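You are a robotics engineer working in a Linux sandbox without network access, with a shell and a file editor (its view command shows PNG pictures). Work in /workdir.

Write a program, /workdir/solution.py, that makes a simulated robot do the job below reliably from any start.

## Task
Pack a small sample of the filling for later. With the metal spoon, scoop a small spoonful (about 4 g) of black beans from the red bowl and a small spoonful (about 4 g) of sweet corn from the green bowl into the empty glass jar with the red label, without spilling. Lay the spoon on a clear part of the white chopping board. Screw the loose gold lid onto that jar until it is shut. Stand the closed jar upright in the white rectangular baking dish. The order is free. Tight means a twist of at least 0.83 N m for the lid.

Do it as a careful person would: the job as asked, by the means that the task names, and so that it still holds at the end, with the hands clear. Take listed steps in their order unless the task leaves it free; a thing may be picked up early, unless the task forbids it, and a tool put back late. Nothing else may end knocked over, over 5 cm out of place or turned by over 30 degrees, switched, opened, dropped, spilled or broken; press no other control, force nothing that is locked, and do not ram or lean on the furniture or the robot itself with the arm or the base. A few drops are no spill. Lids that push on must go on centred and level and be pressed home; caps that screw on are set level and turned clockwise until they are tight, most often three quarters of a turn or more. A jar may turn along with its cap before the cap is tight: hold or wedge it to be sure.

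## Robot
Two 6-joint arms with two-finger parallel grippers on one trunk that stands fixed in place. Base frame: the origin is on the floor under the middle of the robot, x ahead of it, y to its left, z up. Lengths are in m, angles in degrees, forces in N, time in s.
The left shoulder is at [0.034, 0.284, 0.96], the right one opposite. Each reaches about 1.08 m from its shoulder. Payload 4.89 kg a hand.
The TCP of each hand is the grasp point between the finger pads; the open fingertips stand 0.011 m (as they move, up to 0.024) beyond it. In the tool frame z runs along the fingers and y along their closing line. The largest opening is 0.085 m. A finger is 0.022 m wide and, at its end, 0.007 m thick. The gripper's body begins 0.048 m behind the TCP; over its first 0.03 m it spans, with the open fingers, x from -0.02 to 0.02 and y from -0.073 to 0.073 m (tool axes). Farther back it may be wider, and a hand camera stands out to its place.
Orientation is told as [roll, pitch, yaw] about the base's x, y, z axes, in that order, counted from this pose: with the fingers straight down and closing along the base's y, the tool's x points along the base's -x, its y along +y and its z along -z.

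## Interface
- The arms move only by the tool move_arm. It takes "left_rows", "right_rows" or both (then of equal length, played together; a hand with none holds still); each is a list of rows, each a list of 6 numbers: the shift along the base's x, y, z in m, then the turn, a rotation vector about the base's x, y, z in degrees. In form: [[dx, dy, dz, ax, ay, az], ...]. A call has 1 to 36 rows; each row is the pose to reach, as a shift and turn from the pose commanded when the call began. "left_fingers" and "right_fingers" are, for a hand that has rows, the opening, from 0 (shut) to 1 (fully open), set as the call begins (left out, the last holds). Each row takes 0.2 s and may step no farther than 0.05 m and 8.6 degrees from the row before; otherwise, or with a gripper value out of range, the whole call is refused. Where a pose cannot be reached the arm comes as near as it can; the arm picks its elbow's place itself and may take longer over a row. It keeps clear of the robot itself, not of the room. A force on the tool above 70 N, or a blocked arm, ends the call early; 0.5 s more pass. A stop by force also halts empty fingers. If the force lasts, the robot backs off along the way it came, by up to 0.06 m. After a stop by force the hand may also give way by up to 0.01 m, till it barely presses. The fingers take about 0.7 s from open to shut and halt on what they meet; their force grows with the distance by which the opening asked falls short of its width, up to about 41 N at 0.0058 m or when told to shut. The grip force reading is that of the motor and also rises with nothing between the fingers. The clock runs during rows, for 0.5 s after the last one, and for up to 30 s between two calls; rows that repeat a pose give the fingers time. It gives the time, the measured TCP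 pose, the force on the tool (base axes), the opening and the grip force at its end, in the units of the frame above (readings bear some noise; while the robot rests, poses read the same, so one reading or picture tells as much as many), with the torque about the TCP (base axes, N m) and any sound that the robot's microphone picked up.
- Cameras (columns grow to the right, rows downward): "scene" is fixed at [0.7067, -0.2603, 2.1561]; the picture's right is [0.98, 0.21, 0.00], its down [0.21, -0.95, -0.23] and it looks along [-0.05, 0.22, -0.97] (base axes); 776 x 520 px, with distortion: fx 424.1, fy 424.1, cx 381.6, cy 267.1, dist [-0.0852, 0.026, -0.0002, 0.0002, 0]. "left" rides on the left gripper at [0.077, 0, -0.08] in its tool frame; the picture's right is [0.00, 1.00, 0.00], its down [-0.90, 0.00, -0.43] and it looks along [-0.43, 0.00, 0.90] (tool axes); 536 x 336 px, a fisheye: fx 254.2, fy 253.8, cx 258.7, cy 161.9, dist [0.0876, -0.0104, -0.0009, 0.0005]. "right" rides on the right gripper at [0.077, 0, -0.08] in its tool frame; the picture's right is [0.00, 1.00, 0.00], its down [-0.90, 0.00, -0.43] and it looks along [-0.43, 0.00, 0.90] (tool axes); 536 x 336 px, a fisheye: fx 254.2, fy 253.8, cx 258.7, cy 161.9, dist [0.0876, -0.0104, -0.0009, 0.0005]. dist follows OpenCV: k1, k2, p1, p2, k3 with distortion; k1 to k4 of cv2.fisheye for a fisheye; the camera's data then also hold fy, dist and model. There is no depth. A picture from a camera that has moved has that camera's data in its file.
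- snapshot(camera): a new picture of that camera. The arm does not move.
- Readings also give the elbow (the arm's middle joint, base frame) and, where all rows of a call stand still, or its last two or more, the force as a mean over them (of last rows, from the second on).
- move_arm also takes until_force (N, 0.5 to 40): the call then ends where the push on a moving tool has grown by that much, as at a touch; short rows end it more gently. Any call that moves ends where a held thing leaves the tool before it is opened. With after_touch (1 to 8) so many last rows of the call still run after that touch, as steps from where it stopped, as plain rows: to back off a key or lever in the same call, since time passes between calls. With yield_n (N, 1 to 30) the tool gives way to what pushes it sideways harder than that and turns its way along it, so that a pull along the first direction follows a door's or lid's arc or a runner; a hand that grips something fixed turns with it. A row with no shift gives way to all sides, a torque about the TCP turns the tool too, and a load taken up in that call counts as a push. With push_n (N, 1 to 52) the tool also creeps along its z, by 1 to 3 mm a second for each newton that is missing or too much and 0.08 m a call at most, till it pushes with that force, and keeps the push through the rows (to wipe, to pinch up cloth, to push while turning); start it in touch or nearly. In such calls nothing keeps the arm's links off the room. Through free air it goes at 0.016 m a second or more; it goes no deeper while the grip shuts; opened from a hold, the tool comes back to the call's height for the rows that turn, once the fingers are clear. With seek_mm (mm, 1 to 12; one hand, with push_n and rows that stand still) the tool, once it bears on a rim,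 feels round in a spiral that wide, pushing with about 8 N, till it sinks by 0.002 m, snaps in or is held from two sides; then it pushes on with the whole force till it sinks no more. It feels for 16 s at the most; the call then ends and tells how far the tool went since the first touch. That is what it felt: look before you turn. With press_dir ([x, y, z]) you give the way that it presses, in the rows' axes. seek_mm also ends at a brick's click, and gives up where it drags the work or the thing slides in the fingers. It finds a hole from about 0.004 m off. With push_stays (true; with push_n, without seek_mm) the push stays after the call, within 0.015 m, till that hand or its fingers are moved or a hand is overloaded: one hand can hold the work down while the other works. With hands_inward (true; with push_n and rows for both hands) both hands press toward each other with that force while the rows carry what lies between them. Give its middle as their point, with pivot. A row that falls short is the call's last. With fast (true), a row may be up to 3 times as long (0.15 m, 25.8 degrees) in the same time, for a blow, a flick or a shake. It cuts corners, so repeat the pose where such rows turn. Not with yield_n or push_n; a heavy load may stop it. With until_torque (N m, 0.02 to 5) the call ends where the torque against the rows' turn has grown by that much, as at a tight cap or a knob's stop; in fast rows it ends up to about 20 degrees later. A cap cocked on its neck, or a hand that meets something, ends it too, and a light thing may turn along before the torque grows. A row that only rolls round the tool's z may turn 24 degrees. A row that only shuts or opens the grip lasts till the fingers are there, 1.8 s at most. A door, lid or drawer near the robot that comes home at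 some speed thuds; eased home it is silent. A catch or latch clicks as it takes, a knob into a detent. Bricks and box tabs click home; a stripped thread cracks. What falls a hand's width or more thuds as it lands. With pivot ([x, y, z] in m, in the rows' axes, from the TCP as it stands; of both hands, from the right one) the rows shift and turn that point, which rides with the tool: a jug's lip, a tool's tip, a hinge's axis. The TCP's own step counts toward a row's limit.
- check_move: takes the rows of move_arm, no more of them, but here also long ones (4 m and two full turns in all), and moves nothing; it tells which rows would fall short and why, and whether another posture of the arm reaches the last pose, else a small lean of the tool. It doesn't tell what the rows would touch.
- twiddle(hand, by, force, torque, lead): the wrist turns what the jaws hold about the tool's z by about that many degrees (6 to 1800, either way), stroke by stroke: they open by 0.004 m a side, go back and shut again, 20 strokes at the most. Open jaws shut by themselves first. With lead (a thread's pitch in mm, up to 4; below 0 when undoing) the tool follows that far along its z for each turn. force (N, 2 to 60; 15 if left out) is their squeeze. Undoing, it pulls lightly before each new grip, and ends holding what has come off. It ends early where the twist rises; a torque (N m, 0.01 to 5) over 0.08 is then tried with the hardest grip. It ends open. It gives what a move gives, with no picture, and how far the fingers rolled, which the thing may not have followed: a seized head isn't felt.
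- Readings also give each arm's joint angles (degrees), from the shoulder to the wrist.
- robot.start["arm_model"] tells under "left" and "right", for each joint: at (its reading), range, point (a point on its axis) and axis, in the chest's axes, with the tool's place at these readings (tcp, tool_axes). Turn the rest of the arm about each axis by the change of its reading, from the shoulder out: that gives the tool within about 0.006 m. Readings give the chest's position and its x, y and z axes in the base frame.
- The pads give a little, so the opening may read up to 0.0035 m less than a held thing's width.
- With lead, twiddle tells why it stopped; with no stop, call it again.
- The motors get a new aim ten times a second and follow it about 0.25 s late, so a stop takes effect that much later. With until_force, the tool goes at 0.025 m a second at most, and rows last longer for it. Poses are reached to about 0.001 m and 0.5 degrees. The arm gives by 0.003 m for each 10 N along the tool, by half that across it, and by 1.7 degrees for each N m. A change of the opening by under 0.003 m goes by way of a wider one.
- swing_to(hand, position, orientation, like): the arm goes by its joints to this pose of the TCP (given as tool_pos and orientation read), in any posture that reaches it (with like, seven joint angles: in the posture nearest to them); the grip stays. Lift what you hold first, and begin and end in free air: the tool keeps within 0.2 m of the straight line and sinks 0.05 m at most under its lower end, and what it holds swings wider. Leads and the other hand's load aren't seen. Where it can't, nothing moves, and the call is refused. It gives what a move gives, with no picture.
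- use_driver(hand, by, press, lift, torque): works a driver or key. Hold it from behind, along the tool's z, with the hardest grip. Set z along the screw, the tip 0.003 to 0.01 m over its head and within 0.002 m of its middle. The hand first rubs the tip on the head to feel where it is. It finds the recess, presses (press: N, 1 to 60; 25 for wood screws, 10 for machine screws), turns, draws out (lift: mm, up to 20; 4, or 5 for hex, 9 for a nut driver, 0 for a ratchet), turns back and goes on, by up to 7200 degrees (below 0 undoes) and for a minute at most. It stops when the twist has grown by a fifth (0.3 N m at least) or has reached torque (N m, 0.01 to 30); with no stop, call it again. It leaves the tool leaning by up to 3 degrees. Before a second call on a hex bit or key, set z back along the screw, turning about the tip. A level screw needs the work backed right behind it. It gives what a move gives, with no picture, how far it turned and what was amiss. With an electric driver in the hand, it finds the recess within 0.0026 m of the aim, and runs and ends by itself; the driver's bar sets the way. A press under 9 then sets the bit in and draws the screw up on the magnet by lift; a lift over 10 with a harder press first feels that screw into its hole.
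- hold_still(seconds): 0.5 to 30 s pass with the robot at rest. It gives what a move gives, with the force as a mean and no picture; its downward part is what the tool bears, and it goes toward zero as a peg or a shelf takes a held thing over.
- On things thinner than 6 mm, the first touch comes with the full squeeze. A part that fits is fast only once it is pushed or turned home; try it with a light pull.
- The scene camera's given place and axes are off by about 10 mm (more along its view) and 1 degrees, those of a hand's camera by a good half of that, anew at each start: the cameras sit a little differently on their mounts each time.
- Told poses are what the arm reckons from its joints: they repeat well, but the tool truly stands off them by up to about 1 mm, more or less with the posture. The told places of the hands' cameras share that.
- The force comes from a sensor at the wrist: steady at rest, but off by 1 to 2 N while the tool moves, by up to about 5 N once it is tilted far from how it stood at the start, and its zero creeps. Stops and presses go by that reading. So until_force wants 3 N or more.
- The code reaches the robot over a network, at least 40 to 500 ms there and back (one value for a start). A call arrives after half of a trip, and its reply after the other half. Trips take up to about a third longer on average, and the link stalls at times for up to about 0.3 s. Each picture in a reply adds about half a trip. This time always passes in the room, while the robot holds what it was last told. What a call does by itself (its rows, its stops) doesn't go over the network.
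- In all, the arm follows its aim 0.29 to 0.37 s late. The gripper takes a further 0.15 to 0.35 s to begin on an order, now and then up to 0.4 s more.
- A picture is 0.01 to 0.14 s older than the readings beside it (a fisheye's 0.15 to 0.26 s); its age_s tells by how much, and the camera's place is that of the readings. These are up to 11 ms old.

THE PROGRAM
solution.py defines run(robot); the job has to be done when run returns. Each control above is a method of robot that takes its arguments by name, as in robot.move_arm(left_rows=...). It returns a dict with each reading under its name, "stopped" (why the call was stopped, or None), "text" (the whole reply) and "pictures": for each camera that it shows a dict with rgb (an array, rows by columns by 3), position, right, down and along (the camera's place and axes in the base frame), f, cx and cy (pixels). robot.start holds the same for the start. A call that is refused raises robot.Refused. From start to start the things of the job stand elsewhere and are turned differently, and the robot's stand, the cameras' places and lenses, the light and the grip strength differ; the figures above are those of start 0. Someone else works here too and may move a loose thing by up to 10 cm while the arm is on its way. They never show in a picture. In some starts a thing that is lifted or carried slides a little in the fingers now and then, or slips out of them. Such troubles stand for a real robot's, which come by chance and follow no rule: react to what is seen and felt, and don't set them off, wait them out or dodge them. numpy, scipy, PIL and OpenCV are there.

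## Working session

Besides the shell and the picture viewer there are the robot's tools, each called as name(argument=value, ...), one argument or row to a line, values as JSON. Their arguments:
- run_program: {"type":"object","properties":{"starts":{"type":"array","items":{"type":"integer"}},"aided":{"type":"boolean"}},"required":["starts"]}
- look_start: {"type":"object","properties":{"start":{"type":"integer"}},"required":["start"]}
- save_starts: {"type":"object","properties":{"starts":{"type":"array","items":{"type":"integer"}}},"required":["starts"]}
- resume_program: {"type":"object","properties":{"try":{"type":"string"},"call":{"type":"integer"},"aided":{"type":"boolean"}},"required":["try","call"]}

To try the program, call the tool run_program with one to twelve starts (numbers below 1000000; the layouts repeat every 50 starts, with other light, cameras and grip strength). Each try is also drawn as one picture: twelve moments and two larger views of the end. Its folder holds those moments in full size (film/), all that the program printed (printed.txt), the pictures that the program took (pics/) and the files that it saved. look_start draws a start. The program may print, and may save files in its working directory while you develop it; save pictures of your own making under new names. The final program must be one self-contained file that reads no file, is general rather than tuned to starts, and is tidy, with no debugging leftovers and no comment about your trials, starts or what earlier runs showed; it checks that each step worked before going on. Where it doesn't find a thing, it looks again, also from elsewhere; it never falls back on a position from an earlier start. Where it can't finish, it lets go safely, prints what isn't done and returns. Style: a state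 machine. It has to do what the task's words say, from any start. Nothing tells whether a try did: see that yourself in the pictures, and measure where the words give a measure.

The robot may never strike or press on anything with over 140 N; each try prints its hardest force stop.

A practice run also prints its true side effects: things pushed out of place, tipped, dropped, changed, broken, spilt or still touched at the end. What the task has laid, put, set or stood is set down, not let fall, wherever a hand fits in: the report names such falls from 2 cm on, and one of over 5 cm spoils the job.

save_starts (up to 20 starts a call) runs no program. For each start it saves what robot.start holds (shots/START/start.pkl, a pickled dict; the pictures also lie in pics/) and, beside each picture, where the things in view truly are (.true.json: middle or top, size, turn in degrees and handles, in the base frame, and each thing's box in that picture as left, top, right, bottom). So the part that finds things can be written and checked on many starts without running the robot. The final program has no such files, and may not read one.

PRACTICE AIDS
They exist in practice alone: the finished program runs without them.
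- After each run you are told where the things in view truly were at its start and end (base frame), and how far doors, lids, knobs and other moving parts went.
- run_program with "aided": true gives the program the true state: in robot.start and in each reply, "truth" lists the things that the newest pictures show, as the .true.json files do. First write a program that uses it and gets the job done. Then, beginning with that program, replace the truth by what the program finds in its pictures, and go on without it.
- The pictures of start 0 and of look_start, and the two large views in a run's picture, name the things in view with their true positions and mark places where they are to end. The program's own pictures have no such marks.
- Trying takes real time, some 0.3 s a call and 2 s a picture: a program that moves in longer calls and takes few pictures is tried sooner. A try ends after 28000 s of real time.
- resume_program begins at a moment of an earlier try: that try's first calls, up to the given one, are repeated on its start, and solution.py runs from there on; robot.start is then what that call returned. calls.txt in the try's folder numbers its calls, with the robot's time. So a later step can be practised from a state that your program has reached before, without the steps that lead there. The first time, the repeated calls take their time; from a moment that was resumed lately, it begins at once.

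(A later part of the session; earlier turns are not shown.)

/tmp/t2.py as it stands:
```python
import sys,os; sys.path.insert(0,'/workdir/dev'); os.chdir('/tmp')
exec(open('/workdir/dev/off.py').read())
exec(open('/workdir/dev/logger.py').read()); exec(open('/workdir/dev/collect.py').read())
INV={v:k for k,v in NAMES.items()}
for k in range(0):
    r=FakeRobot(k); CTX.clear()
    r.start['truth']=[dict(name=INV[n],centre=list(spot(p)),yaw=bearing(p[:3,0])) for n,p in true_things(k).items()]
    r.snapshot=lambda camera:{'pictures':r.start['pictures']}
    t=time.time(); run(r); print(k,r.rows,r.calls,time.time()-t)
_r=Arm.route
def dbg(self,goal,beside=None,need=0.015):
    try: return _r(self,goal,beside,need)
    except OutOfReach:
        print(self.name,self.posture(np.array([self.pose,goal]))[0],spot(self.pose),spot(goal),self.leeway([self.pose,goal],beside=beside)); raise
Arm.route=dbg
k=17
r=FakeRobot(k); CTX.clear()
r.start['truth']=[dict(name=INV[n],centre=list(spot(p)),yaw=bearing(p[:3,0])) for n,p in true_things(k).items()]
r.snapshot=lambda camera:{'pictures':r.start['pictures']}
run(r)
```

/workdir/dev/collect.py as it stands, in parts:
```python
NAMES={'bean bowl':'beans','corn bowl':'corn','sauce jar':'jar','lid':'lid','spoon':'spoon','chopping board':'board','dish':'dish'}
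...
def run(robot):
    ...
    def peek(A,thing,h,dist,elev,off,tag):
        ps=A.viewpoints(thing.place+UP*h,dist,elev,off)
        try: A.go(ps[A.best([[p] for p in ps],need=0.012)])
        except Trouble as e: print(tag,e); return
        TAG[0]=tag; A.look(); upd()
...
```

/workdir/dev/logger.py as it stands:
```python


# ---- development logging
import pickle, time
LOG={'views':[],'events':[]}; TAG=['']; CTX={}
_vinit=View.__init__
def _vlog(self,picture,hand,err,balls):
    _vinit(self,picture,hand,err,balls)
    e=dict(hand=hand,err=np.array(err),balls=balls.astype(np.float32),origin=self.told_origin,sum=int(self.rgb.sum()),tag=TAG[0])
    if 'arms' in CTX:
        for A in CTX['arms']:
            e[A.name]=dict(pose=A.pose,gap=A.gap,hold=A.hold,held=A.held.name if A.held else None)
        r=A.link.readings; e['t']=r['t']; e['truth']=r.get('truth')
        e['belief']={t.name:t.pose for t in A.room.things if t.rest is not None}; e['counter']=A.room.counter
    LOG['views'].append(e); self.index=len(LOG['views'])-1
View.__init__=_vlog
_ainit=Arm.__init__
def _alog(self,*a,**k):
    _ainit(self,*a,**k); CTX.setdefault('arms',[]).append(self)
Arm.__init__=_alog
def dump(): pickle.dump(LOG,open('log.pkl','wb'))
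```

run_program(
  starts=[50,51,52,54,55,57,58,60,62,66,68,69],
  aided=true,
)

```text
start 50: the program crashed; ended at 8 s after 6 calls; force stops 0; side effects: none; picture: runs/011_start50/film.png
truly, at the start (base frame, m): spoon middle [0.528, 0.421, 0.919], turned 85.0 degrees; bean bowl middle [0.582, 0.153, 0.947], turned -169.0 degrees; sauce jar middle [0.566, 0.024, 0.989], turned 94.0 degrees; corn bowl middle [0.667, -0.171, 0.946], turned 27.0 degrees; chopping board top [0.96, -0.27, 0.919], turned -88.0 degrees; dish top [0.941, 0.169, 0.916], turned 78.0 degrees; lid middle [0.6, -0.3, 0.917], turned -90.0 degrees
truly, at the end (base frame, m): spoon middle [0.528, 0.421, 0.919], turned 85.0 degrees; bean bowl middle [0.582, 0.153, 0.947], turned -169.0 degrees; sauce jar middle [0.566, 0.024, 0.989], turned 94.0 degrees; corn bowl middle [0.667, -0.171, 0.946], turned 27.0 degrees; chopping board top [0.96, -0.27, 0.919], turned -88.0 degrees; dish top [0.941, 0.169, 0.916], turned 78.0 degrees; lid middle [0.6, -0.3, 0.917], turned -90.0 degrees; corn tortilla middle [0.87, 0.602, 0.917], its own corners [[0.797, 0.631, 0.917], [0.842, 0.531, 0.917], [0.941, 0.573, 0.917], [0.898, 0.671, 0.917]], 100% lying open; corn tortilla middle [0.869, 0.617, 0.916], its own corners [[0.824, 0.678, 0.916], [0.814, 0.562, 0.916], [0.922, 0.564, 0.916], [0.924, 0.672, 0.916]], 100% lying open; plate middle [0.875, 0.61, 0.92], turned -90.0 degrees; corn tortilla middle [0.884, 0.607, 0.92], its own corners [[0.815, 0.576, 0.921], [0.916, 0.535, 0.92], [0.959, 0.627, 0.92], [0.851, 0.681, 0.921]], 100% lying open; corn tortilla middle [0.878, 0.615, 0.919], its own corners [[0.804, 0.613, 0.919], [0.868, 0.537, 0.919], [0.954, 0.616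, 0.919], [0.877, 0.694, 0.918]], 100% lying open
Traceback (most recent call last):
  File "solution.py", line 687, in run
    p,y,d=SURVEY[A.name][k]; A.go(frame(np.array(p)+UP*0.91,aim(y,d))); A.look(); upd()
                                                                                  ~~~^^
  File "solution.py", line 682, in upd
    for t in link.readings['truth']: getattr(room,NAMES[t['name']]).rest=frame(at_height(t.get('centre') or t['top'],0.91),attitude(t['yaw']))
                                                                                                                                    ~^^^^^^^
KeyError: 'yaw'

start 51: the program crashed; ended at 9 s after 6 calls; force stops 0; side effects: none; picture: runs/011_start51/film.png
truly, at the start (base frame, m): spoon middle [0.633, 0.449, 0.919], turned -125.0 degrees; bean bowl middle [0.672, 0.132, 0.947], turned 162.0 degrees; sauce jar middle [0.664, -0.024, 0.989], turned -84.0 degrees; corn bowl middle [0.708, -0.234, 0.946], turned -180.0 degrees; chopping board top [0.96, -0.27, 0.919], turned -88.0 degrees; dish top [0.97, 0.233, 0.916], turned -140.0 degrees
truly, at the end (base frame, m): spoon middle [0.633, 0.449, 0.919], turned -125.0 degrees; bean bowl middle [0.672, 0.132, 0.947], turned 162.0 degrees; sauce jar middle [0.664, -0.024, 0.989], turned -84.0 degrees; corn bowl middle [0.708, -0.234, 0.946], turned -180.0 degrees; chopping board top [0.96, -0.27, 0.919], turned -88.0 degrees; dish top [0.97, 0.233, 0.916], turned -140.0 degrees; lid middle [0.6, -0.3, 0.917], turned -90.0 degrees; corn tortilla middle [0.87, 0.602, 0.917], its own corners [[0.797, 0.631, 0.917], [0.842, 0.531, 0.917], [0.941, 0.573, 0.917], [0.898, 0.671, 0.917]], 100% lying open; corn tortilla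 middle [0.869, 0.617, 0.916], its own corners [[0.824, 0.678, 0.916], [0.814, 0.562, 0.916], [0.922, 0.564, 0.916], [0.924, 0.672, 0.916]], 100% lying open; plate middle [0.875, 0.61, 0.92], turned -90.0 degrees; corn tortilla middle [0.884, 0.607, 0.92], its own corners [[0.815, 0.576, 0.921], [0.916, 0.535, 0.92], [0.959, 0.628, 0.92], [0.851, 0.681, 0.921]], 100% lying open; corn tortilla middle [0.878, 0.615, 0.919], its own corners [[0.804, 0.614, 0.919], [0.868, 0.537, 0.919], [0.954, 0.616, 0.919], [0.877, 0.694, 0.918]], 100% lying open
Traceback (most recent call last):
  File "solution.py", line 687, in run
    p,y,d=SURVEY[A.name][k]; A.go(frame(np.array(p)+UP*0.91,aim(y,d))); A.look(); upd()
                                                                                  ~~~^^
  File "solution.py", line 682, in upd
    for t in link.readings['truth']: getattr(room,NAMES[t['name']]).rest=frame(at_height(t.get('centre') or t['top'],0.91),attitude(t['yaw']))
                                                                                                                                    ~^^^^^^^
KeyError: 'yaw'

start 52: the program crashed; ended at 9 s after 6 calls; force stops 0; side effects: none; picture: runs/011_start52/film.png
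truly, at the start (base frame, m): spoon middle [0.518, 0.526, 0.919], turned -25.0 degrees; bean bowl middle [0.499, 0.377, 0.947], turned -96.0 degrees; sauce jar middle [0.636, 0.082, 0.989], turned 81.0 degrees; corn bowl middle [0.658, -0.103, 0.946], turned -93.0 degrees; chopping board top [0.91, -0.22, 0.919], turned -88.0 degrees; dish top [0.904, 0.23, 0.916], turned 169.0 degrees; lid middle [0.55, -0.25, 0.917], turned -90.0 degrees
truly, at the end (base frame, m): spoon middle [0.518, 0.526, 0.919], turned -25.0 degrees; bean bowl middle [0.499, 0.377, 0.947], turned -96.0 degrees; sauce jar middle [0.636, 0.082, 0.989], turned 81.0 degrees; corn bowl middle [0.658, -0.103, 0.946], turned -93.0 degrees; chopping board top [0.91, -0.22, 0.919], turned -88.0 degrees; dish top [0.904, 0.23, 0.916], turned 169.0 degrees; lid middle [0.55, -0.25, 0.917], turned -90.0 degrees; corn tortilla middle [0.82, 0.652, 0.917], its own corners [[0.747, 0.681, 0.917], [0.792, 0.581, 0.917], [0.891, 0.623, 0.917], [0.848, 0.721, 0.917]], 100% lying open; corn tortilla middle [0.834, 0.657, 0.92], its own corners [[0.765, 0.626, 0.921], [0.866, 0.585, 0.92], [0.909, 0.677, 0.92], [0.801, 0.731, 0.921]], 100% lying open; plate middle [0.825, 0.66, 0.92], turned -90.0 degrees; corn tortilla middle [0.819, 0.667, 0.916], its own corners [[0.774, 0.728, 0.916], [0.764, 0.612, 0.916], [0.872, 0.614, 0.916], [0.874, 0.722, 0.916]], 100% lying open; corn tortilla middle [0.828, 0.665, 0.919], its own corners [[0.754, 0.663, 0.919], [0.818, 0.587, 0.919], [0.904, 0.666, 0.919], [0.827, 0.744, 0.918]], 100% lying open; baking dish middle [0.904, 0.23, 0.94], turned 169.0 degrees; jalapeno piece middle [0.867, -0.245, 0.922], turned -90.0 degrees; jalapeno piece middle [0.871, -0.261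, 0.928], turned -113.0 degrees; jalapeno piece middle [0.876, -0.237, 0.927], turned -87.0 degrees
Traceback (most recent call last):
  File "solution.py", line 687, in run
    p,y,d=SURVEY[A.name][k]; A.go(frame(np.array(p)+UP*0.91,aim(y,d))); A.look(); upd()
                                                                                  ~~~^^
  File "solution.py", line 682, in upd
    for t in link.readings['truth']: getattr(room,NAMES[t['name']]).rest=frame(at_height(t.get('centre') or t['top'],0.91),attitude(t['yaw']))
                                                                                                                                    ~^^^^^^^
KeyError: 'yaw'

start 54: the program crashed; ended at 5 s after 4 calls; force stops 0; side effects: none; picture: runs/011_start54/film.png
truly, at the start (base frame, m): spoon middle [0.576, 0.582, 0.919], turned 123.0 degrees; bean bowl middle [0.463, 0.24, 0.947], turned -66.0 degrees; sauce jar middle [0.576, 0.081, 0.989], turned -84.0 degrees; corn bowl middle [0.629, -0.149, 0.946], turned -20.0 degrees; chopping board top [0.86, -0.22, 0.919], turned -88.0 degrees; dish top [0.886, 0.254, 0.916], turned -52.0 degrees; lid middle [0.5, -0.25, 0.917], turned -90.0 degrees
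truly, at the end (base frame, m): spoon middle [0.576, 0.582, 0.919], turned 123.0 degrees; bean bowl middle [0.463, 0.24, 0.947], turned -66.0 degrees; sauce jar middle [0.576, 0.081, 0.989], turned -84.0 degrees; corn bowl middle [0.629, -0.149, 0.946], turned -20.0 degrees; chopping board top [0.86, -0.22, 0.919], turned -88.0 degrees; dish top [0.886, 0.254, 0.916], turned -52.0 degrees; lid middle [0.5, -0.25, 0.917], turned -90.0 degrees; jalapeno piece middle [0.822, -0.261, 0.928], turned -113.0 degrees; chopping board middle [0.86, -0.2, 0.914], turned -88.0 degrees
Traceback (most recent call last):
  File "solution.py", line 687, in run
    p,y,d=SURVEY[A.name][k]; A.go(frame(np.array(p)+UP*0.91,aim(y,d))); A.look(); upd()
                                                                                  ~~~^^
  File "solution.py", line 682, in upd
    for t in link.readings['truth']: getattr(room,NAMES[t['name']]).rest=frame(at_height(t.get('centre') or t['top'],0.91),attitude(t['yaw']))
                                                  ~~~~~^^^^^^^^^^^
KeyError: 'jalapeno piece'

start 55: the program crashed; ended at 8 s after 6 calls; force stops 0; side effects: none; picture: runs/011_start55/film.png
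truly, at the start (base frame, m): spoon middle [0.637, 0.455, 0.919], turned 77.0 degrees; bean bowl middle [0.512, 0.343, 0.947], turned 96.0 degrees; sauce jar middle [0.702, 0.042, 0.989], turned -40.0 degrees; corn bowl middle [0.557, -0.143, 0.946], turned -174.0 degrees; chopping board top [0.91, -0.27, 0.919], turned -88.0 degrees; dish top [0.931, 0.178, 0.916], turned -80.0 degrees; lid middle [0.55, -0.3, 0.917], turned -90.0 degrees
truly, at the end (base frame, m): spoon middle [0.637, 0.455, 0.919], turned 77.0 degrees; bean bowl middle [0.512, 0.343, 0.947], turned 96.0 degrees; sauce jar middle [0.702, 0.042, 0.989], turned -40.0 degrees; corn bowl middle [0.557, -0.143, 0.946], turned -174.0 degrees; chopping board top [0.91, -0.27, 0.919], turned -88.0 degrees; dish top [0.931, 0.178, 0.916], turned -80.0 degrees; lid middle [0.55, -0.3, 0.917], turned -90.0 degrees; corn tortilla middle [0.82, 0.602, 0.917], its own corners [[0.747, 0.631, 0.917], [0.792, 0.531, 0.917], [0.891, 0.573, 0.917], [0.848, 0.671, 0.917]], 100% lying open; corn tortilla middle [0.834, 0.607, 0.92], its own corners [[0.765, 0.576, 0.921], [0.866, 0.535, 0.92], [0.909, 0.627, 0.92], [0.801, 0.681, 0.921]], 100% lying open; corn tortilla middle [0.819, 0.617, 0.916], its own corners [[0.774, 0.678, 0.916], [0.764, 0.562, 0.916], [0.872, 0.564, 0.916], [0.874, 0.672, 0.916]], 100% lying open; plate middle [0.825, 0.61, 0.92], turned -90.0 degrees; corn tortilla middle [0.828, 0.615, 0.919], its own corners [[0.754, 0.613, 0.919], [0.818, 0.537, 0.919], [0.904, 0.616, 0.919], [0.827, 0.694, 0.918]], 100% lying open
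Traceback (most recent call last):
  File "solution.py", line 687, in run
    p,y,d=SURVEY[A.name][k]; A.go(frame(np.array(p)+UP*0.91,aim(y,d))); A.look(); upd()
                                                                                  ~~~^^
  File "solution.py", line 682, in upd
    for t in link.readings['truth']: getattr(room,NAMES[t['name']]).rest=frame(at_height(t.get('centre') or t['top'],0.91),attitude(t['yaw']))
                                                                                                                                    ~^^^^^^^
KeyError: 'yaw'

start 57: the program crashed; ended at 10 s after 6 calls; force stops 0; side effects: none; picture: runs/011_start57/film.png
truly, at the start (base frame, m): spoon middle [0.618, 0.378, 0.919], turned 171.0 degrees; bean bowl middle [0.668, 0.109, 0.947], turned -87.0 degrees; sauce jar middle [0.537, -0.19, 0.989], turned -150.0 degrees; corn bowl middle [0.715, -0.345, 0.946], turned 91.0 degrees; chopping board top [0.96, -0.27, 0.919], turned -88.0 degrees; dish top [0.968, 0.171, 0.916], turned -116.0 degrees; lid middle [0.6, -0.3, 0.917], turned -90.0 degrees
truly, at the end (base frame, m): spoon middle [0.618, 0.378, 0.919], turned 171.0 degrees; bean bowl middle [0.668, 0.109, 0.947], turned -87.0 degrees; sauce jar middle [0.537, -0.19, 0.989], turned -150.0 degrees; corn bowl middle [0.715, -0.345, 0.946], turned 91.0 degrees; chopping board top [0.96, -0.27, 0.919], turned -88.0 degrees; dish top [0.968, 0.171, 0.916], turned -116.0 degrees; lid middle [0.6, -0.3, 0.917], turned -90.0 degrees; corn tortilla middle [0.87, 0.602, 0.917], its own corners [[0.797, 0.631, 0.917], [0.842, 0.531, 0.917], [0.941, 0.573, 0.917], [0.898, 0.671, 0.917]], 100% lying open; corn tortilla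 middle [0.869, 0.617, 0.916], its own corners [[0.824, 0.678, 0.916], [0.814, 0.562, 0.916], [0.922, 0.564, 0.916], [0.924, 0.672, 0.916]], 100% lying open; plate middle [0.875, 0.61, 0.92], turned -90.0 degrees; corn tortilla middle [0.884, 0.607, 0.92], its own corners [[0.815, 0.576, 0.921], [0.916, 0.535, 0.92], [0.959, 0.627, 0.92], [0.851, 0.681, 0.921]], 100% lying open; corn tortilla middle [0.878, 0.615, 0.919], its own corners [[0.804, 0.613, 0.919], [0.868, 0.537, 0.919], [0.954, 0.616, 0.919], [0.877, 0.694, 0.918]], 100% lying open
Traceback (most recent call last):
  File "solution.py", line 687, in run
    p,y,d=SURVEY[A.name][k]; A.go(frame(np.array(p)+UP*0.91,aim(y,d))); A.look(); upd()
                                                                                  ~~~^^
  File "solution.py", line 682, in upd
    for t in link.readings['truth']: getattr(room,NAMES[t['name']]).rest=frame(at_height(t.get('centre') or t['top'],0.91),attitude(t['yaw']))
                                                                                                                                    ~^^^^^^^
KeyError: 'yaw'

start 58: the program crashed; ended at 9 s after 6 calls; force stops 0; side effects: none; picture: runs/011_start58/film.png
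truly, at the start (base frame, m): spoon middle [0.612, 0.396, 0.919], turned 83.0 degrees; bean bowl middle [0.476, 0.431, 0.947], turned 141.0 degrees; sauce jar middle [0.438, -0.142, 0.989], turned 100.0 degrees; corn bowl middle [0.596, -0.052, 0.946], turned -107.0 degrees; chopping board top [0.86, -0.22, 0.919], turned -88.0 degrees; dish top [0.86, 0.218, 0.916], turned 163.0 degrees; lid middle [0.5, -0.25, 0.917], turned -90.0 degrees
truly, at the end (base frame, m): spoon middle [0.612, 0.396, 0.919], turned 83.0 degrees; bean bowl middle [0.476, 0.431, 0.947], turned 141.0 degrees; sauce jar middle [0.438, -0.142, 0.989], turned 100.0 degrees; corn bowl middle [0.596, -0.052, 0.946], turned -107.0 degrees; chopping board top [0.86, -0.22, 0.919], turned -88.0 degrees; dish top [0.86, 0.218, 0.916], turned 163.0 degrees; lid middle [0.5, -0.25, 0.917], turned -90.0 degrees; corn tortilla middle [0.77, 0.652, 0.917], its own corners [[0.697, 0.681, 0.917], [0.742, 0.581, 0.917], [0.841, 0.623, 0.917], [0.798, 0.721, 0.917]], 100% lying open; corn tortilla middle [0.784, 0.657, 0.92], its own corners [[0.715, 0.626, 0.921], [0.816, 0.585, 0.92], [0.859, 0.678, 0.92], [0.751, 0.731, 0.921]], 100% lying open; plate middle [0.775, 0.66, 0.92], turned -90.0 degrees; corn tortilla middle [0.769, 0.667, 0.916], its own corners [[0.724, 0.728, 0.916], [0.714, 0.612, 0.916], [0.822, 0.614, 0.916], [0.824, 0.722, 0.916]], 100% lying open; corn tortilla middle [0.778, 0.665, 0.919], its own corners [[0.704, 0.663, 0.919], [0.768, 0.587, 0.919], [0.854, 0.666, 0.919], [0.777, 0.744, 0.918]], 100% lying open; baking dish middle [0.86, 0.218, 0.94], turned 163.0 degrees; jalapeno piece middle [0.816, -0.246, 0.928], turned -124.0 degrees; jalapeno piece middle [0.817, -0.245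, 0.922], turned -90.0 degrees; jalapeno piece middle [0.826, -0.237, 0.927], turned -87.0 degrees
Traceback (most recent call last):
  File "solution.py", line 687, in run
    p,y,d=SURVEY[A.name][k]; A.go(frame(np.array(p)+UP*0.91,aim(y,d))); A.look(); upd()
                                                                                  ~~~^^
  File "solution.py", line 682, in upd
    for t in link.readings['truth']: getattr(room,NAMES[t['name']]).rest=frame(at_height(t.get('centre') or t['top'],0.91),attitude(t['yaw']))
                                                                                                                                    ~^^^^^^^
KeyError: 'yaw'

start 60: the program crashed; ended at 11 s after 6 calls; force stops 0; side effects: none; picture: runs/011_start60/film.png
truly, at the start (base frame, m): spoon middle [0.657, 0.524, 0.919], turned -5.0 degrees; bean bowl middle [0.595, 0.359, 0.947], turned 6.0 degrees; sauce jar middle [0.646, 0.152, 0.989], turned 171.0 degrees; corn bowl middle [0.697, -0.122, 0.946], turned 11.0 degrees; chopping board top [0.96, -0.27, 0.919], turned -88.0 degrees; dish top [0.949, 0.213, 0.916], turned 66.0 degrees; lid middle [0.6, -0.3, 0.917], turned -90.0 degrees
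truly, at the end (base frame, m): spoon middle [0.657, 0.524, 0.919], turned -5.0 degrees; bean bowl middle [0.595, 0.359, 0.947], turned 6.0 degrees; sauce jar middle [0.646, 0.152, 0.989], turned 171.0 degrees; corn bowl middle [0.697, -0.122, 0.946], turned 11.0 degrees; chopping board top [0.96, -0.27, 0.919], turned -88.0 degrees; dish top [0.949, 0.213, 0.916], turned 66.0 degrees; lid middle [0.6, -0.3, 0.917], turned -90.0 degrees; corn tortilla middle [0.87, 0.602, 0.917], its own corners [[0.797, 0.631, 0.917], [0.842, 0.531, 0.917], [0.941, 0.573, 0.917], [0.898, 0.671, 0.917]], 100% lying open; corn tortilla middle [0.869, 0.617, 0.916], its own corners [[0.824, 0.678, 0.916], [0.814, 0.562, 0.916], [0.922, 0.564, 0.916], [0.924, 0.672, 0.916]], 100% lying open; plate middle [0.875, 0.61, 0.92], turned -90.0 degrees; corn tortilla middle [0.884, 0.607, 0.92], its own corners [[0.815, 0.576, 0.921], [0.916, 0.535, 0.92], [0.959, 0.627, 0.92], [0.851, 0.681, 0.921]], 100% lying open; corn tortilla middle [0.878, 0.615, 0.919], its own corners [[0.804, 0.613, 0.919], [0.868, 0.537, 0.919], [0.954, 0.616, 0.919], [0.877, 0.694, 0.918]], 100% lying open
Traceback (most recent call last):
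  File "solution.py", line 687, in run
    p,y,d=SURVEY[A.name][k]; A.go(frame(np.array(p)+UP*0.91,aim(y,d))); A.look(); upd()
                                                                                  ~~~^^
  File "solution.py", line 682, in upd
    for t in link.readings['truth']: getattr(room,NAMES[t['name']]).rest=frame(at_height(t.get('centre') or t['top'],0.91),attitude(t['yaw']))
                                                                                                                                    ~^^^^^^^
KeyError: 'yaw'

start 62: the program crashed; ended at 0 s after 0 calls; force stops 0; side effects: none; picture: runs/011_start62/film.png
truly, at the start (base frame, m): spoon middle [0.554, 0.508, 0.919], turned -72.0 degrees; bean bowl middle [0.629, 0.311, 0.947], turned -85.0 degrees; sauce jar middle [0.554, 0.035, 0.989], turned -101.0 degrees; corn bowl middle [0.648, -0.135, 0.946], turned 56.0 degrees; chopping board top [0.91, -0.27, 0.919], turned -88.0 degrees; dish top [0.825, 0.285, 0.916], turned -90.0 degrees; lid middle [0.55, -0.3, 0.917], turned -90.0 degrees; baking dish middle [0.825, 0.285, 0.94], turned -90.0 degrees
truly, at the end (base frame, m): spoon middle [0.554, 0.508, 0.919], turned -72.0 degrees; bean bowl middle [0.629, 0.311, 0.947], turned -85.0 degrees; sauce jar middle [0.554, 0.035, 0.989], turned -101.0 degrees; corn bowl middle [0.648, -0.135, 0.946], turned 56.0 degrees; chopping board top [0.91, -0.27, 0.919], turned -88.0 degrees; dish top [0.825, 0.285, 0.916], turned -90.0 degrees; lid middle [0.55, -0.3, 0.917], turned -90.0 degrees; baking dish middle [0.825, 0.285, 0.94], turned -90.0 degrees
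Traceback (most recent call last):
  File "solution.py", line 683, in run
    TAG[0]='survey'; upd()
                     ~~~^^
  File "solution.py", line 682, in upd
    for t in link.readings['truth']: getattr(room,NAMES[t['name']]).rest=frame(at_height(t.get('centre') or t['top'],0.91),attitude(t['yaw']))
                                                  ~~~~~^^^^^^^^^^^
KeyError: 'baking dish'

start 66: the program crashed; ended at 9 s after 6 calls; force stops 0; side effects: none; picture: runs/011_start66/film.png
truly, at the start (base frame, m): spoon middle [0.707, 0.315, 0.919], turned -89.0 degrees; bean bowl middle [0.575, 0.284, 0.947], turned -38.0 degrees; sauce jar middle [0.749, -0.057, 0.989], turned 140.0 degrees; corn bowl middle [0.559, -0.177, 0.946], turned -122.0 degrees; chopping board top [0.96, -0.32, 0.919], turned -88.0 degrees; dish top [0.939, 0.179, 0.916], turned -93.0 degrees; lid middle [0.6, -0.35, 0.917], turned -90.0 degrees
truly, at the end (base frame, m): spoon middle [0.707, 0.315, 0.919], turned -89.0 degrees; bean bowl middle [0.575, 0.284, 0.947], turned -38.0 degrees; sauce jar middle [0.749, -0.057, 0.989], turned 140.0 degrees; corn bowl middle [0.559, -0.177, 0.946], turned -122.0 degrees; chopping board top [0.96, -0.32, 0.919], turned -88.0 degrees; dish top [0.939, 0.179, 0.916], turned -93.0 degrees; lid middle [0.6, -0.35, 0.917], turned -90.0 degrees; corn tortilla middle [0.87, 0.552, 0.917], its own corners [[0.797, 0.581, 0.917], [0.842, 0.481, 0.917], [0.941, 0.523, 0.917], [0.898, 0.621, 0.917]], 100% lying open; corn tortilla middle [0.869, 0.567, 0.916], its own corners [[0.824, 0.628, 0.916], [0.814, 0.512, 0.916], [0.922, 0.514, 0.916], [0.924, 0.622, 0.916]], 100% lying open; plate middle [0.875, 0.56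, 0.92], turned -90.0 degrees; corn tortilla middle [0.878, 0.565, 0.919], its own corners [[0.804, 0.563, 0.919], [0.868, 0.487, 0.919], [0.954, 0.566, 0.919], [0.877, 0.644, 0.918]], 100% lying open; corn tortilla middle [0.884, 0.557, 0.92], its own corners [[0.815, 0.526, 0.921], [0.916, 0.485, 0.92], [0.959, 0.577, 0.92], [0.851, 0.631, 0.921]], 100% lying open
Traceback (most recent call last):
  File "solution.py", line 687, in run
    p,y,d=SURVEY[A.name][k]; A.go(frame(np.array(p)+UP*0.91,aim(y,d))); A.look(); upd()
                                                                                  ~~~^^
  File "solution.py", line 682, in upd
    for t in link.readings['truth']: getattr(room,NAMES[t['name']]).rest=frame(at_height(t.get('centre') or t['top'],0.91),attitude(t['yaw']))
                                                                                                                                    ~^^^^^^^
KeyError: 'yaw'

start 68: the program crashed; ended at 9 s after 6 calls; force stops 0; side effects: none; picture: runs/011_start68/film.png
truly, at the start (base frame, m): spoon middle [0.562, 0.578, 0.919], turned -108.0 degrees; bean bowl middle [0.537, 0.319, 0.947], turned 44.0 degrees; sauce jar middle [0.664, 0.045, 0.989], turned -4.0 degrees; corn bowl middle [0.568, -0.092, 0.946], turned 119.0 degrees; chopping board top [0.91, -0.22, 0.919], turned -88.0 degrees; dish top [0.875, 0.242, 0.916], turned -176.0 degrees; lid middle [0.55, -0.25, 0.917], turned -90.0 degrees
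truly, at the end (base frame, m): spoon middle [0.562, 0.578, 0.919], turned -108.0 degrees; bean bowl middle [0.537, 0.319, 0.947], turned 44.0 degrees; sauce jar middle [0.664, 0.045, 0.989], turned -4.0 degrees; corn bowl middle [0.568, -0.092, 0.946], turned 119.0 degrees; chopping board top [0.91, -0.22, 0.919], turned -88.0 degrees; dish top [0.875, 0.242, 0.916], turned -176.0 degrees; lid middle [0.55, -0.25, 0.917], turned -90.0 degrees; baking dish middle [0.875, 0.242, 0.94], turned -176.0 degrees; corn tortilla middle [0.82, 0.652, 0.917], its own corners [[0.747, 0.681, 0.917], [0.792, 0.581, 0.917], [0.891, 0.623, 0.917], [0.848, 0.721, 0.917]], 100% lying open; corn tortilla middle [0.834, 0.657, 0.92], its own corners [[0.765, 0.626, 0.921], [0.866, 0.585, 0.92], [0.909, 0.677, 0.92], [0.801, 0.731, 0.921]], 100% lying open; plate middle [0.825, 0.66, 0.92], turned -90.0 degrees; corn tortilla middle [0.819, 0.667, 0.916], its own corners [[0.774, 0.728, 0.916], [0.764, 0.612, 0.916], [0.872, 0.614, 0.916], [0.874, 0.722, 0.916]], 100% lying open; corn tortilla middle [0.828, 0.665, 0.919], its own corners [[0.754, 0.663, 0.919], [0.818, 0.587, 0.919], [0.904, 0.666, 0.919], [0.827, 0.744, 0.918]], 100% lying open; jalapeno piece middle [0.866, -0.246, 0.928], turned -124.0 degrees; jalapeno piece middle [0.867, -0.245, 0.922], turned -90.0 degrees; jalapeno piece middle [0.871, -0.261, 0.928], turned -113.0 degrees
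Traceback (most recent call last):
  File "solution.py", line 687, in run
    p,y,d=SURVEY[A.name][k]; A.go(frame(np.array(p)+UP*0.91,aim(y,d))); A.look(); upd()
                                                                                  ~~~^^
  File "solution.py", line 682, in upd
    for t in link.readings['truth']: getattr(room,NAMES[t['name']]).rest=frame(at_height(t.get('centre') or t['top'],0.91),attitude(t['yaw']))
                                                  ~~~~~^^^^^^^^^^^
KeyError: 'baking dish'

start 69: the program crashed; ended at 9 s after 6 calls; force stops 0; side effects: none; picture: runs/011_start69/film.png
truly, at the start (base frame, m): spoon middle [0.699, 0.349, 0.919], turned 108.0 degrees; bean bowl middle [0.582, 0.128, 0.947], turned 84.0 degrees; sauce jar middle [0.73, 0.046, 0.989], turned 70.0 degrees; corn bowl middle [0.728, -0.184, 0.946], turned -161.0 degrees; chopping board top [0.96, -0.27, 0.919], turned -88.0 degrees; dish top [0.947, 0.182, 0.916], turned 78.0 degrees; lid middle [0.6, -0.3, 0.917], turned -90.0 degrees
truly, at the end (base frame, m): spoon middle [0.699, 0.349, 0.919], turned 108.0 degrees; bean bowl middle [0.582, 0.128, 0.947], turned 84.0 degrees; sauce jar middle [0.73, 0.046, 0.989], turned 70.0 degrees; corn bowl middle [0.728, -0.184, 0.946], turned -161.0 degrees; chopping board top [0.96, -0.27, 0.919], turned -88.0 degrees; dish top [0.947, 0.182, 0.916], turned 78.0 degrees; lid middle [0.6, -0.3, 0.917], turned -90.0 degrees; corn tortilla middle [0.87, 0.602, 0.917], its own corners [[0.797, 0.631, 0.917], [0.842, 0.531, 0.917], [0.941, 0.573, 0.917], [0.898, 0.671, 0.917]], 100% lying open; corn tortilla middle [0.869, 0.617, 0.916], its own corners [[0.824, 0.678, 0.916],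 [0.814, 0.562, 0.916], [0.922, 0.564, 0.916], [0.924, 0.672, 0.916]], 100% lying open; plate middle [0.875, 0.61, 0.92], turned -90.0 degrees; corn tortilla middle [0.884, 0.607, 0.92], its own corners [[0.815, 0.576, 0.921], [0.916, 0.535, 0.92], [0.959, 0.627, 0.92], [0.851, 0.681, 0.921]], 100% lying open; corn tortilla middle [0.878, 0.615, 0.919], its own corners [[0.804, 0.613, 0.919], [0.868, 0.537, 0.919], [0.954, 0.616, 0.919], [0.877, 0.694, 0.918]], 100% lying open
Traceback (most recent call last):
  File "solution.py", line 687, in run
    p,y,d=SURVEY[A.name][k]; A.go(frame(np.array(p)+UP*0.91,aim(y,d))); A.look(); upd()
                                                                                  ~~~^^
  File "solution.py", line 682, in upd
    for t in link.readings['truth']: getattr(room,NAMES[t['name']]).rest=frame(at_height(t.get('centre') or t['top'],0.91),attitude(t['yaw']))
                                                                                                                                    ~^^^^^^^
KeyError: 'yaw'
```

```bash
cd /workdir; rm -rf runs/011_*; python3 - <<'E'
f='dev/collect.py'; s=open(f).read()
s=s.replace("for t in link.readings['truth']: getattr(room,NAMES[t['name']]).rest=","for t in link.readings['truth']:\n          if t['name'] in NAMES and (t['name']!='chopping board' or 'top' in t): getattr(room,NAMES[t['name']]).rest=")
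s=s.replace("        ps=A.viewpoints","        if thing.rest is None: return\n        ps=A.viewpoints")
open(f,'w').write(s)
E
sed -i 's/def dbg(self,goal,beside=None,need=0.015)/def dbg(self,goal,beside=None)/; s/_r(self,goal,beside,need)/_r(self,goal,beside)/' /tmp/t2.py; python3 /tmp/t2.py; cat dev/parts/*.py dev/logger.py dev/collect.py > solution.py
```

```text
done 0.0
```

run_program(
  starts=[50,52],
  aided=true,
)

```text
start 50: the program ran to its end; ended at 41 s after 29 calls; force stops 0; side effects: none; picture: runs/012_start50/film.png
truly, at the start (base frame, m): spoon middle [0.528, 0.421, 0.919], turned 85.0 degrees; bean bowl middle [0.582, 0.153, 0.947], turned -169.0 degrees; sauce jar middle [0.566, 0.024, 0.989], turned 94.0 degrees; corn bowl middle [0.667, -0.171, 0.946], turned 27.0 degrees; chopping board top [0.96, -0.27, 0.919], turned -88.0 degrees; dish top [0.941, 0.169, 0.916], turned 78.0 degrees; lid middle [0.6, -0.3, 0.917], turned -90.0 degrees
truly, at the end (base frame, m): spoon middle [0.528, 0.421, 0.919], turned 85.0 degrees; bean bowl middle [0.582, 0.153, 0.947], turned -169.0 degrees; sauce jar middle [0.566, 0.024, 0.989], turned 94.0 degrees; corn bowl middle [0.667, -0.171, 0.946], turned 27.0 degrees; chopping board top [0.96, -0.27, 0.919], turned -88.0 degrees; dish top [0.941, 0.169, 0.916], turned 78.0 degrees; corn tortilla middle [0.87, 0.602, 0.917], its own corners [[0.797, 0.631, 0.917], [0.842, 0.531, 0.917], [0.941, 0.573, 0.917], [0.898, 0.671, 0.917]], 100% lying open; corn tortilla middle [0.869, 0.617, 0.916], its own corners [[0.824, 0.678, 0.916], [0.814, 0.562, 0.916], [0.922, 0.564, 0.916], [0.924, 0.672, 0.916]], 100% lying open; plate middle [0.875, 0.61, 0.92], turned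 -90.0 degrees; corn tortilla middle [0.878, 0.615, 0.919], its own corners [[0.804, 0.613, 0.919], [0.868, 0.537, 0.919], [0.954, 0.616, 0.919], [0.877, 0.694, 0.918]], 100% lying open; corn tortilla middle [0.884, 0.607, 0.92], its own corners [[0.815, 0.576, 0.921], [0.916, 0.535, 0.92], [0.959, 0.627, 0.92], [0.851, 0.681, 0.921]], 100% lying open; lid middle [0.6, -0.3, 0.917], turned -90.0 degrees
truly, parts that move: top drawer unit drawer slides from 0 (shut) to 475 (open) mm: 0 at the start, 0 to 0 on the way, 0 at the end; dial turns from 0 (shut) to 355 (open) degrees: 0 at the start, 0 to 0 on the way, 0 at the end
done 41.2

start 52: the program ran to its end; ended at 42 s after 29 calls; force stops 0; side effects: none; picture: runs/012_start52/film.png
truly, at the start (base frame, m): spoon middle [0.518, 0.526, 0.919], turned -25.0 degrees; bean bowl middle [0.499, 0.377, 0.947], turned -96.0 degrees; sauce jar middle [0.636, 0.082, 0.989], turned 81.0 degrees; corn bowl middle [0.658, -0.103, 0.946], turned -93.0 degrees; chopping board top [0.91, -0.22, 0.919], turned -88.0 degrees; dish top [0.904, 0.23, 0.916], turned 169.0 degrees; lid middle [0.55, -0.25, 0.917], turned -90.0 degrees
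truly, at the end (base frame, m): spoon middle [0.518, 0.526, 0.919], turned -25.0 degrees; bean bowl middle [0.499, 0.377, 0.947], turned -96.0 degrees; sauce jar middle [0.636, 0.082, 0.989], turned 81.0 degrees; corn bowl middle [0.658, -0.103, 0.946], turned -93.0 degrees; chopping board top [0.91, -0.22, 0.919], turned -88.0 degrees; dish top [0.904, 0.23, 0.916], turned 169.0 degrees; corn tortilla middle [0.82, 0.652, 0.917], its own corners [[0.747, 0.681, 0.917], [0.792, 0.581, 0.917], [0.891, 0.623, 0.917], [0.848, 0.721, 0.917]], 100% lying open; corn tortilla middle [0.819, 0.667, 0.916], its own corners [[0.774, 0.728, 0.916], [0.764, 0.612, 0.916], [0.872, 0.614, 0.916], [0.874, 0.722, 0.916]], 100% lying open; plate middle [0.825, 0.66, 0.92], turned -90.0 degrees; corn tortilla middle [0.828, 0.665, 0.919], its own corners [[0.754, 0.663, 0.919], [0.818, 0.587, 0.919], [0.904, 0.666, 0.919], [0.827, 0.744, 0.918]], 100% lying open; corn tortilla middle [0.834, 0.657, 0.92], its own corners [[0.765, 0.626, 0.921], [0.866, 0.585, 0.92], [0.909, 0.677, 0.92], [0.801, 0.731, 0.921]], 100% lying open; lid middle [0.55, -0.25, 0.917], turned -90.0 degrees; frying pan middle [0.6, -0.701, 0.998], turned -90.0 degrees; gas range front left knob middle [0.437, -0.703, 0.856], turned to 0.0 degrees (shut 0.0, open 160.0)
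truly, parts that move: gas range front left knob turns from 0 (shut) to 160 (open) degrees: 0 at the start, 0 to 0 on the way, 0 at the end; dial turns from 0 (shut) to 355 (open) degrees: 0 at the start, 0 to 0 on the way, 0 at the end
done 41.8
```

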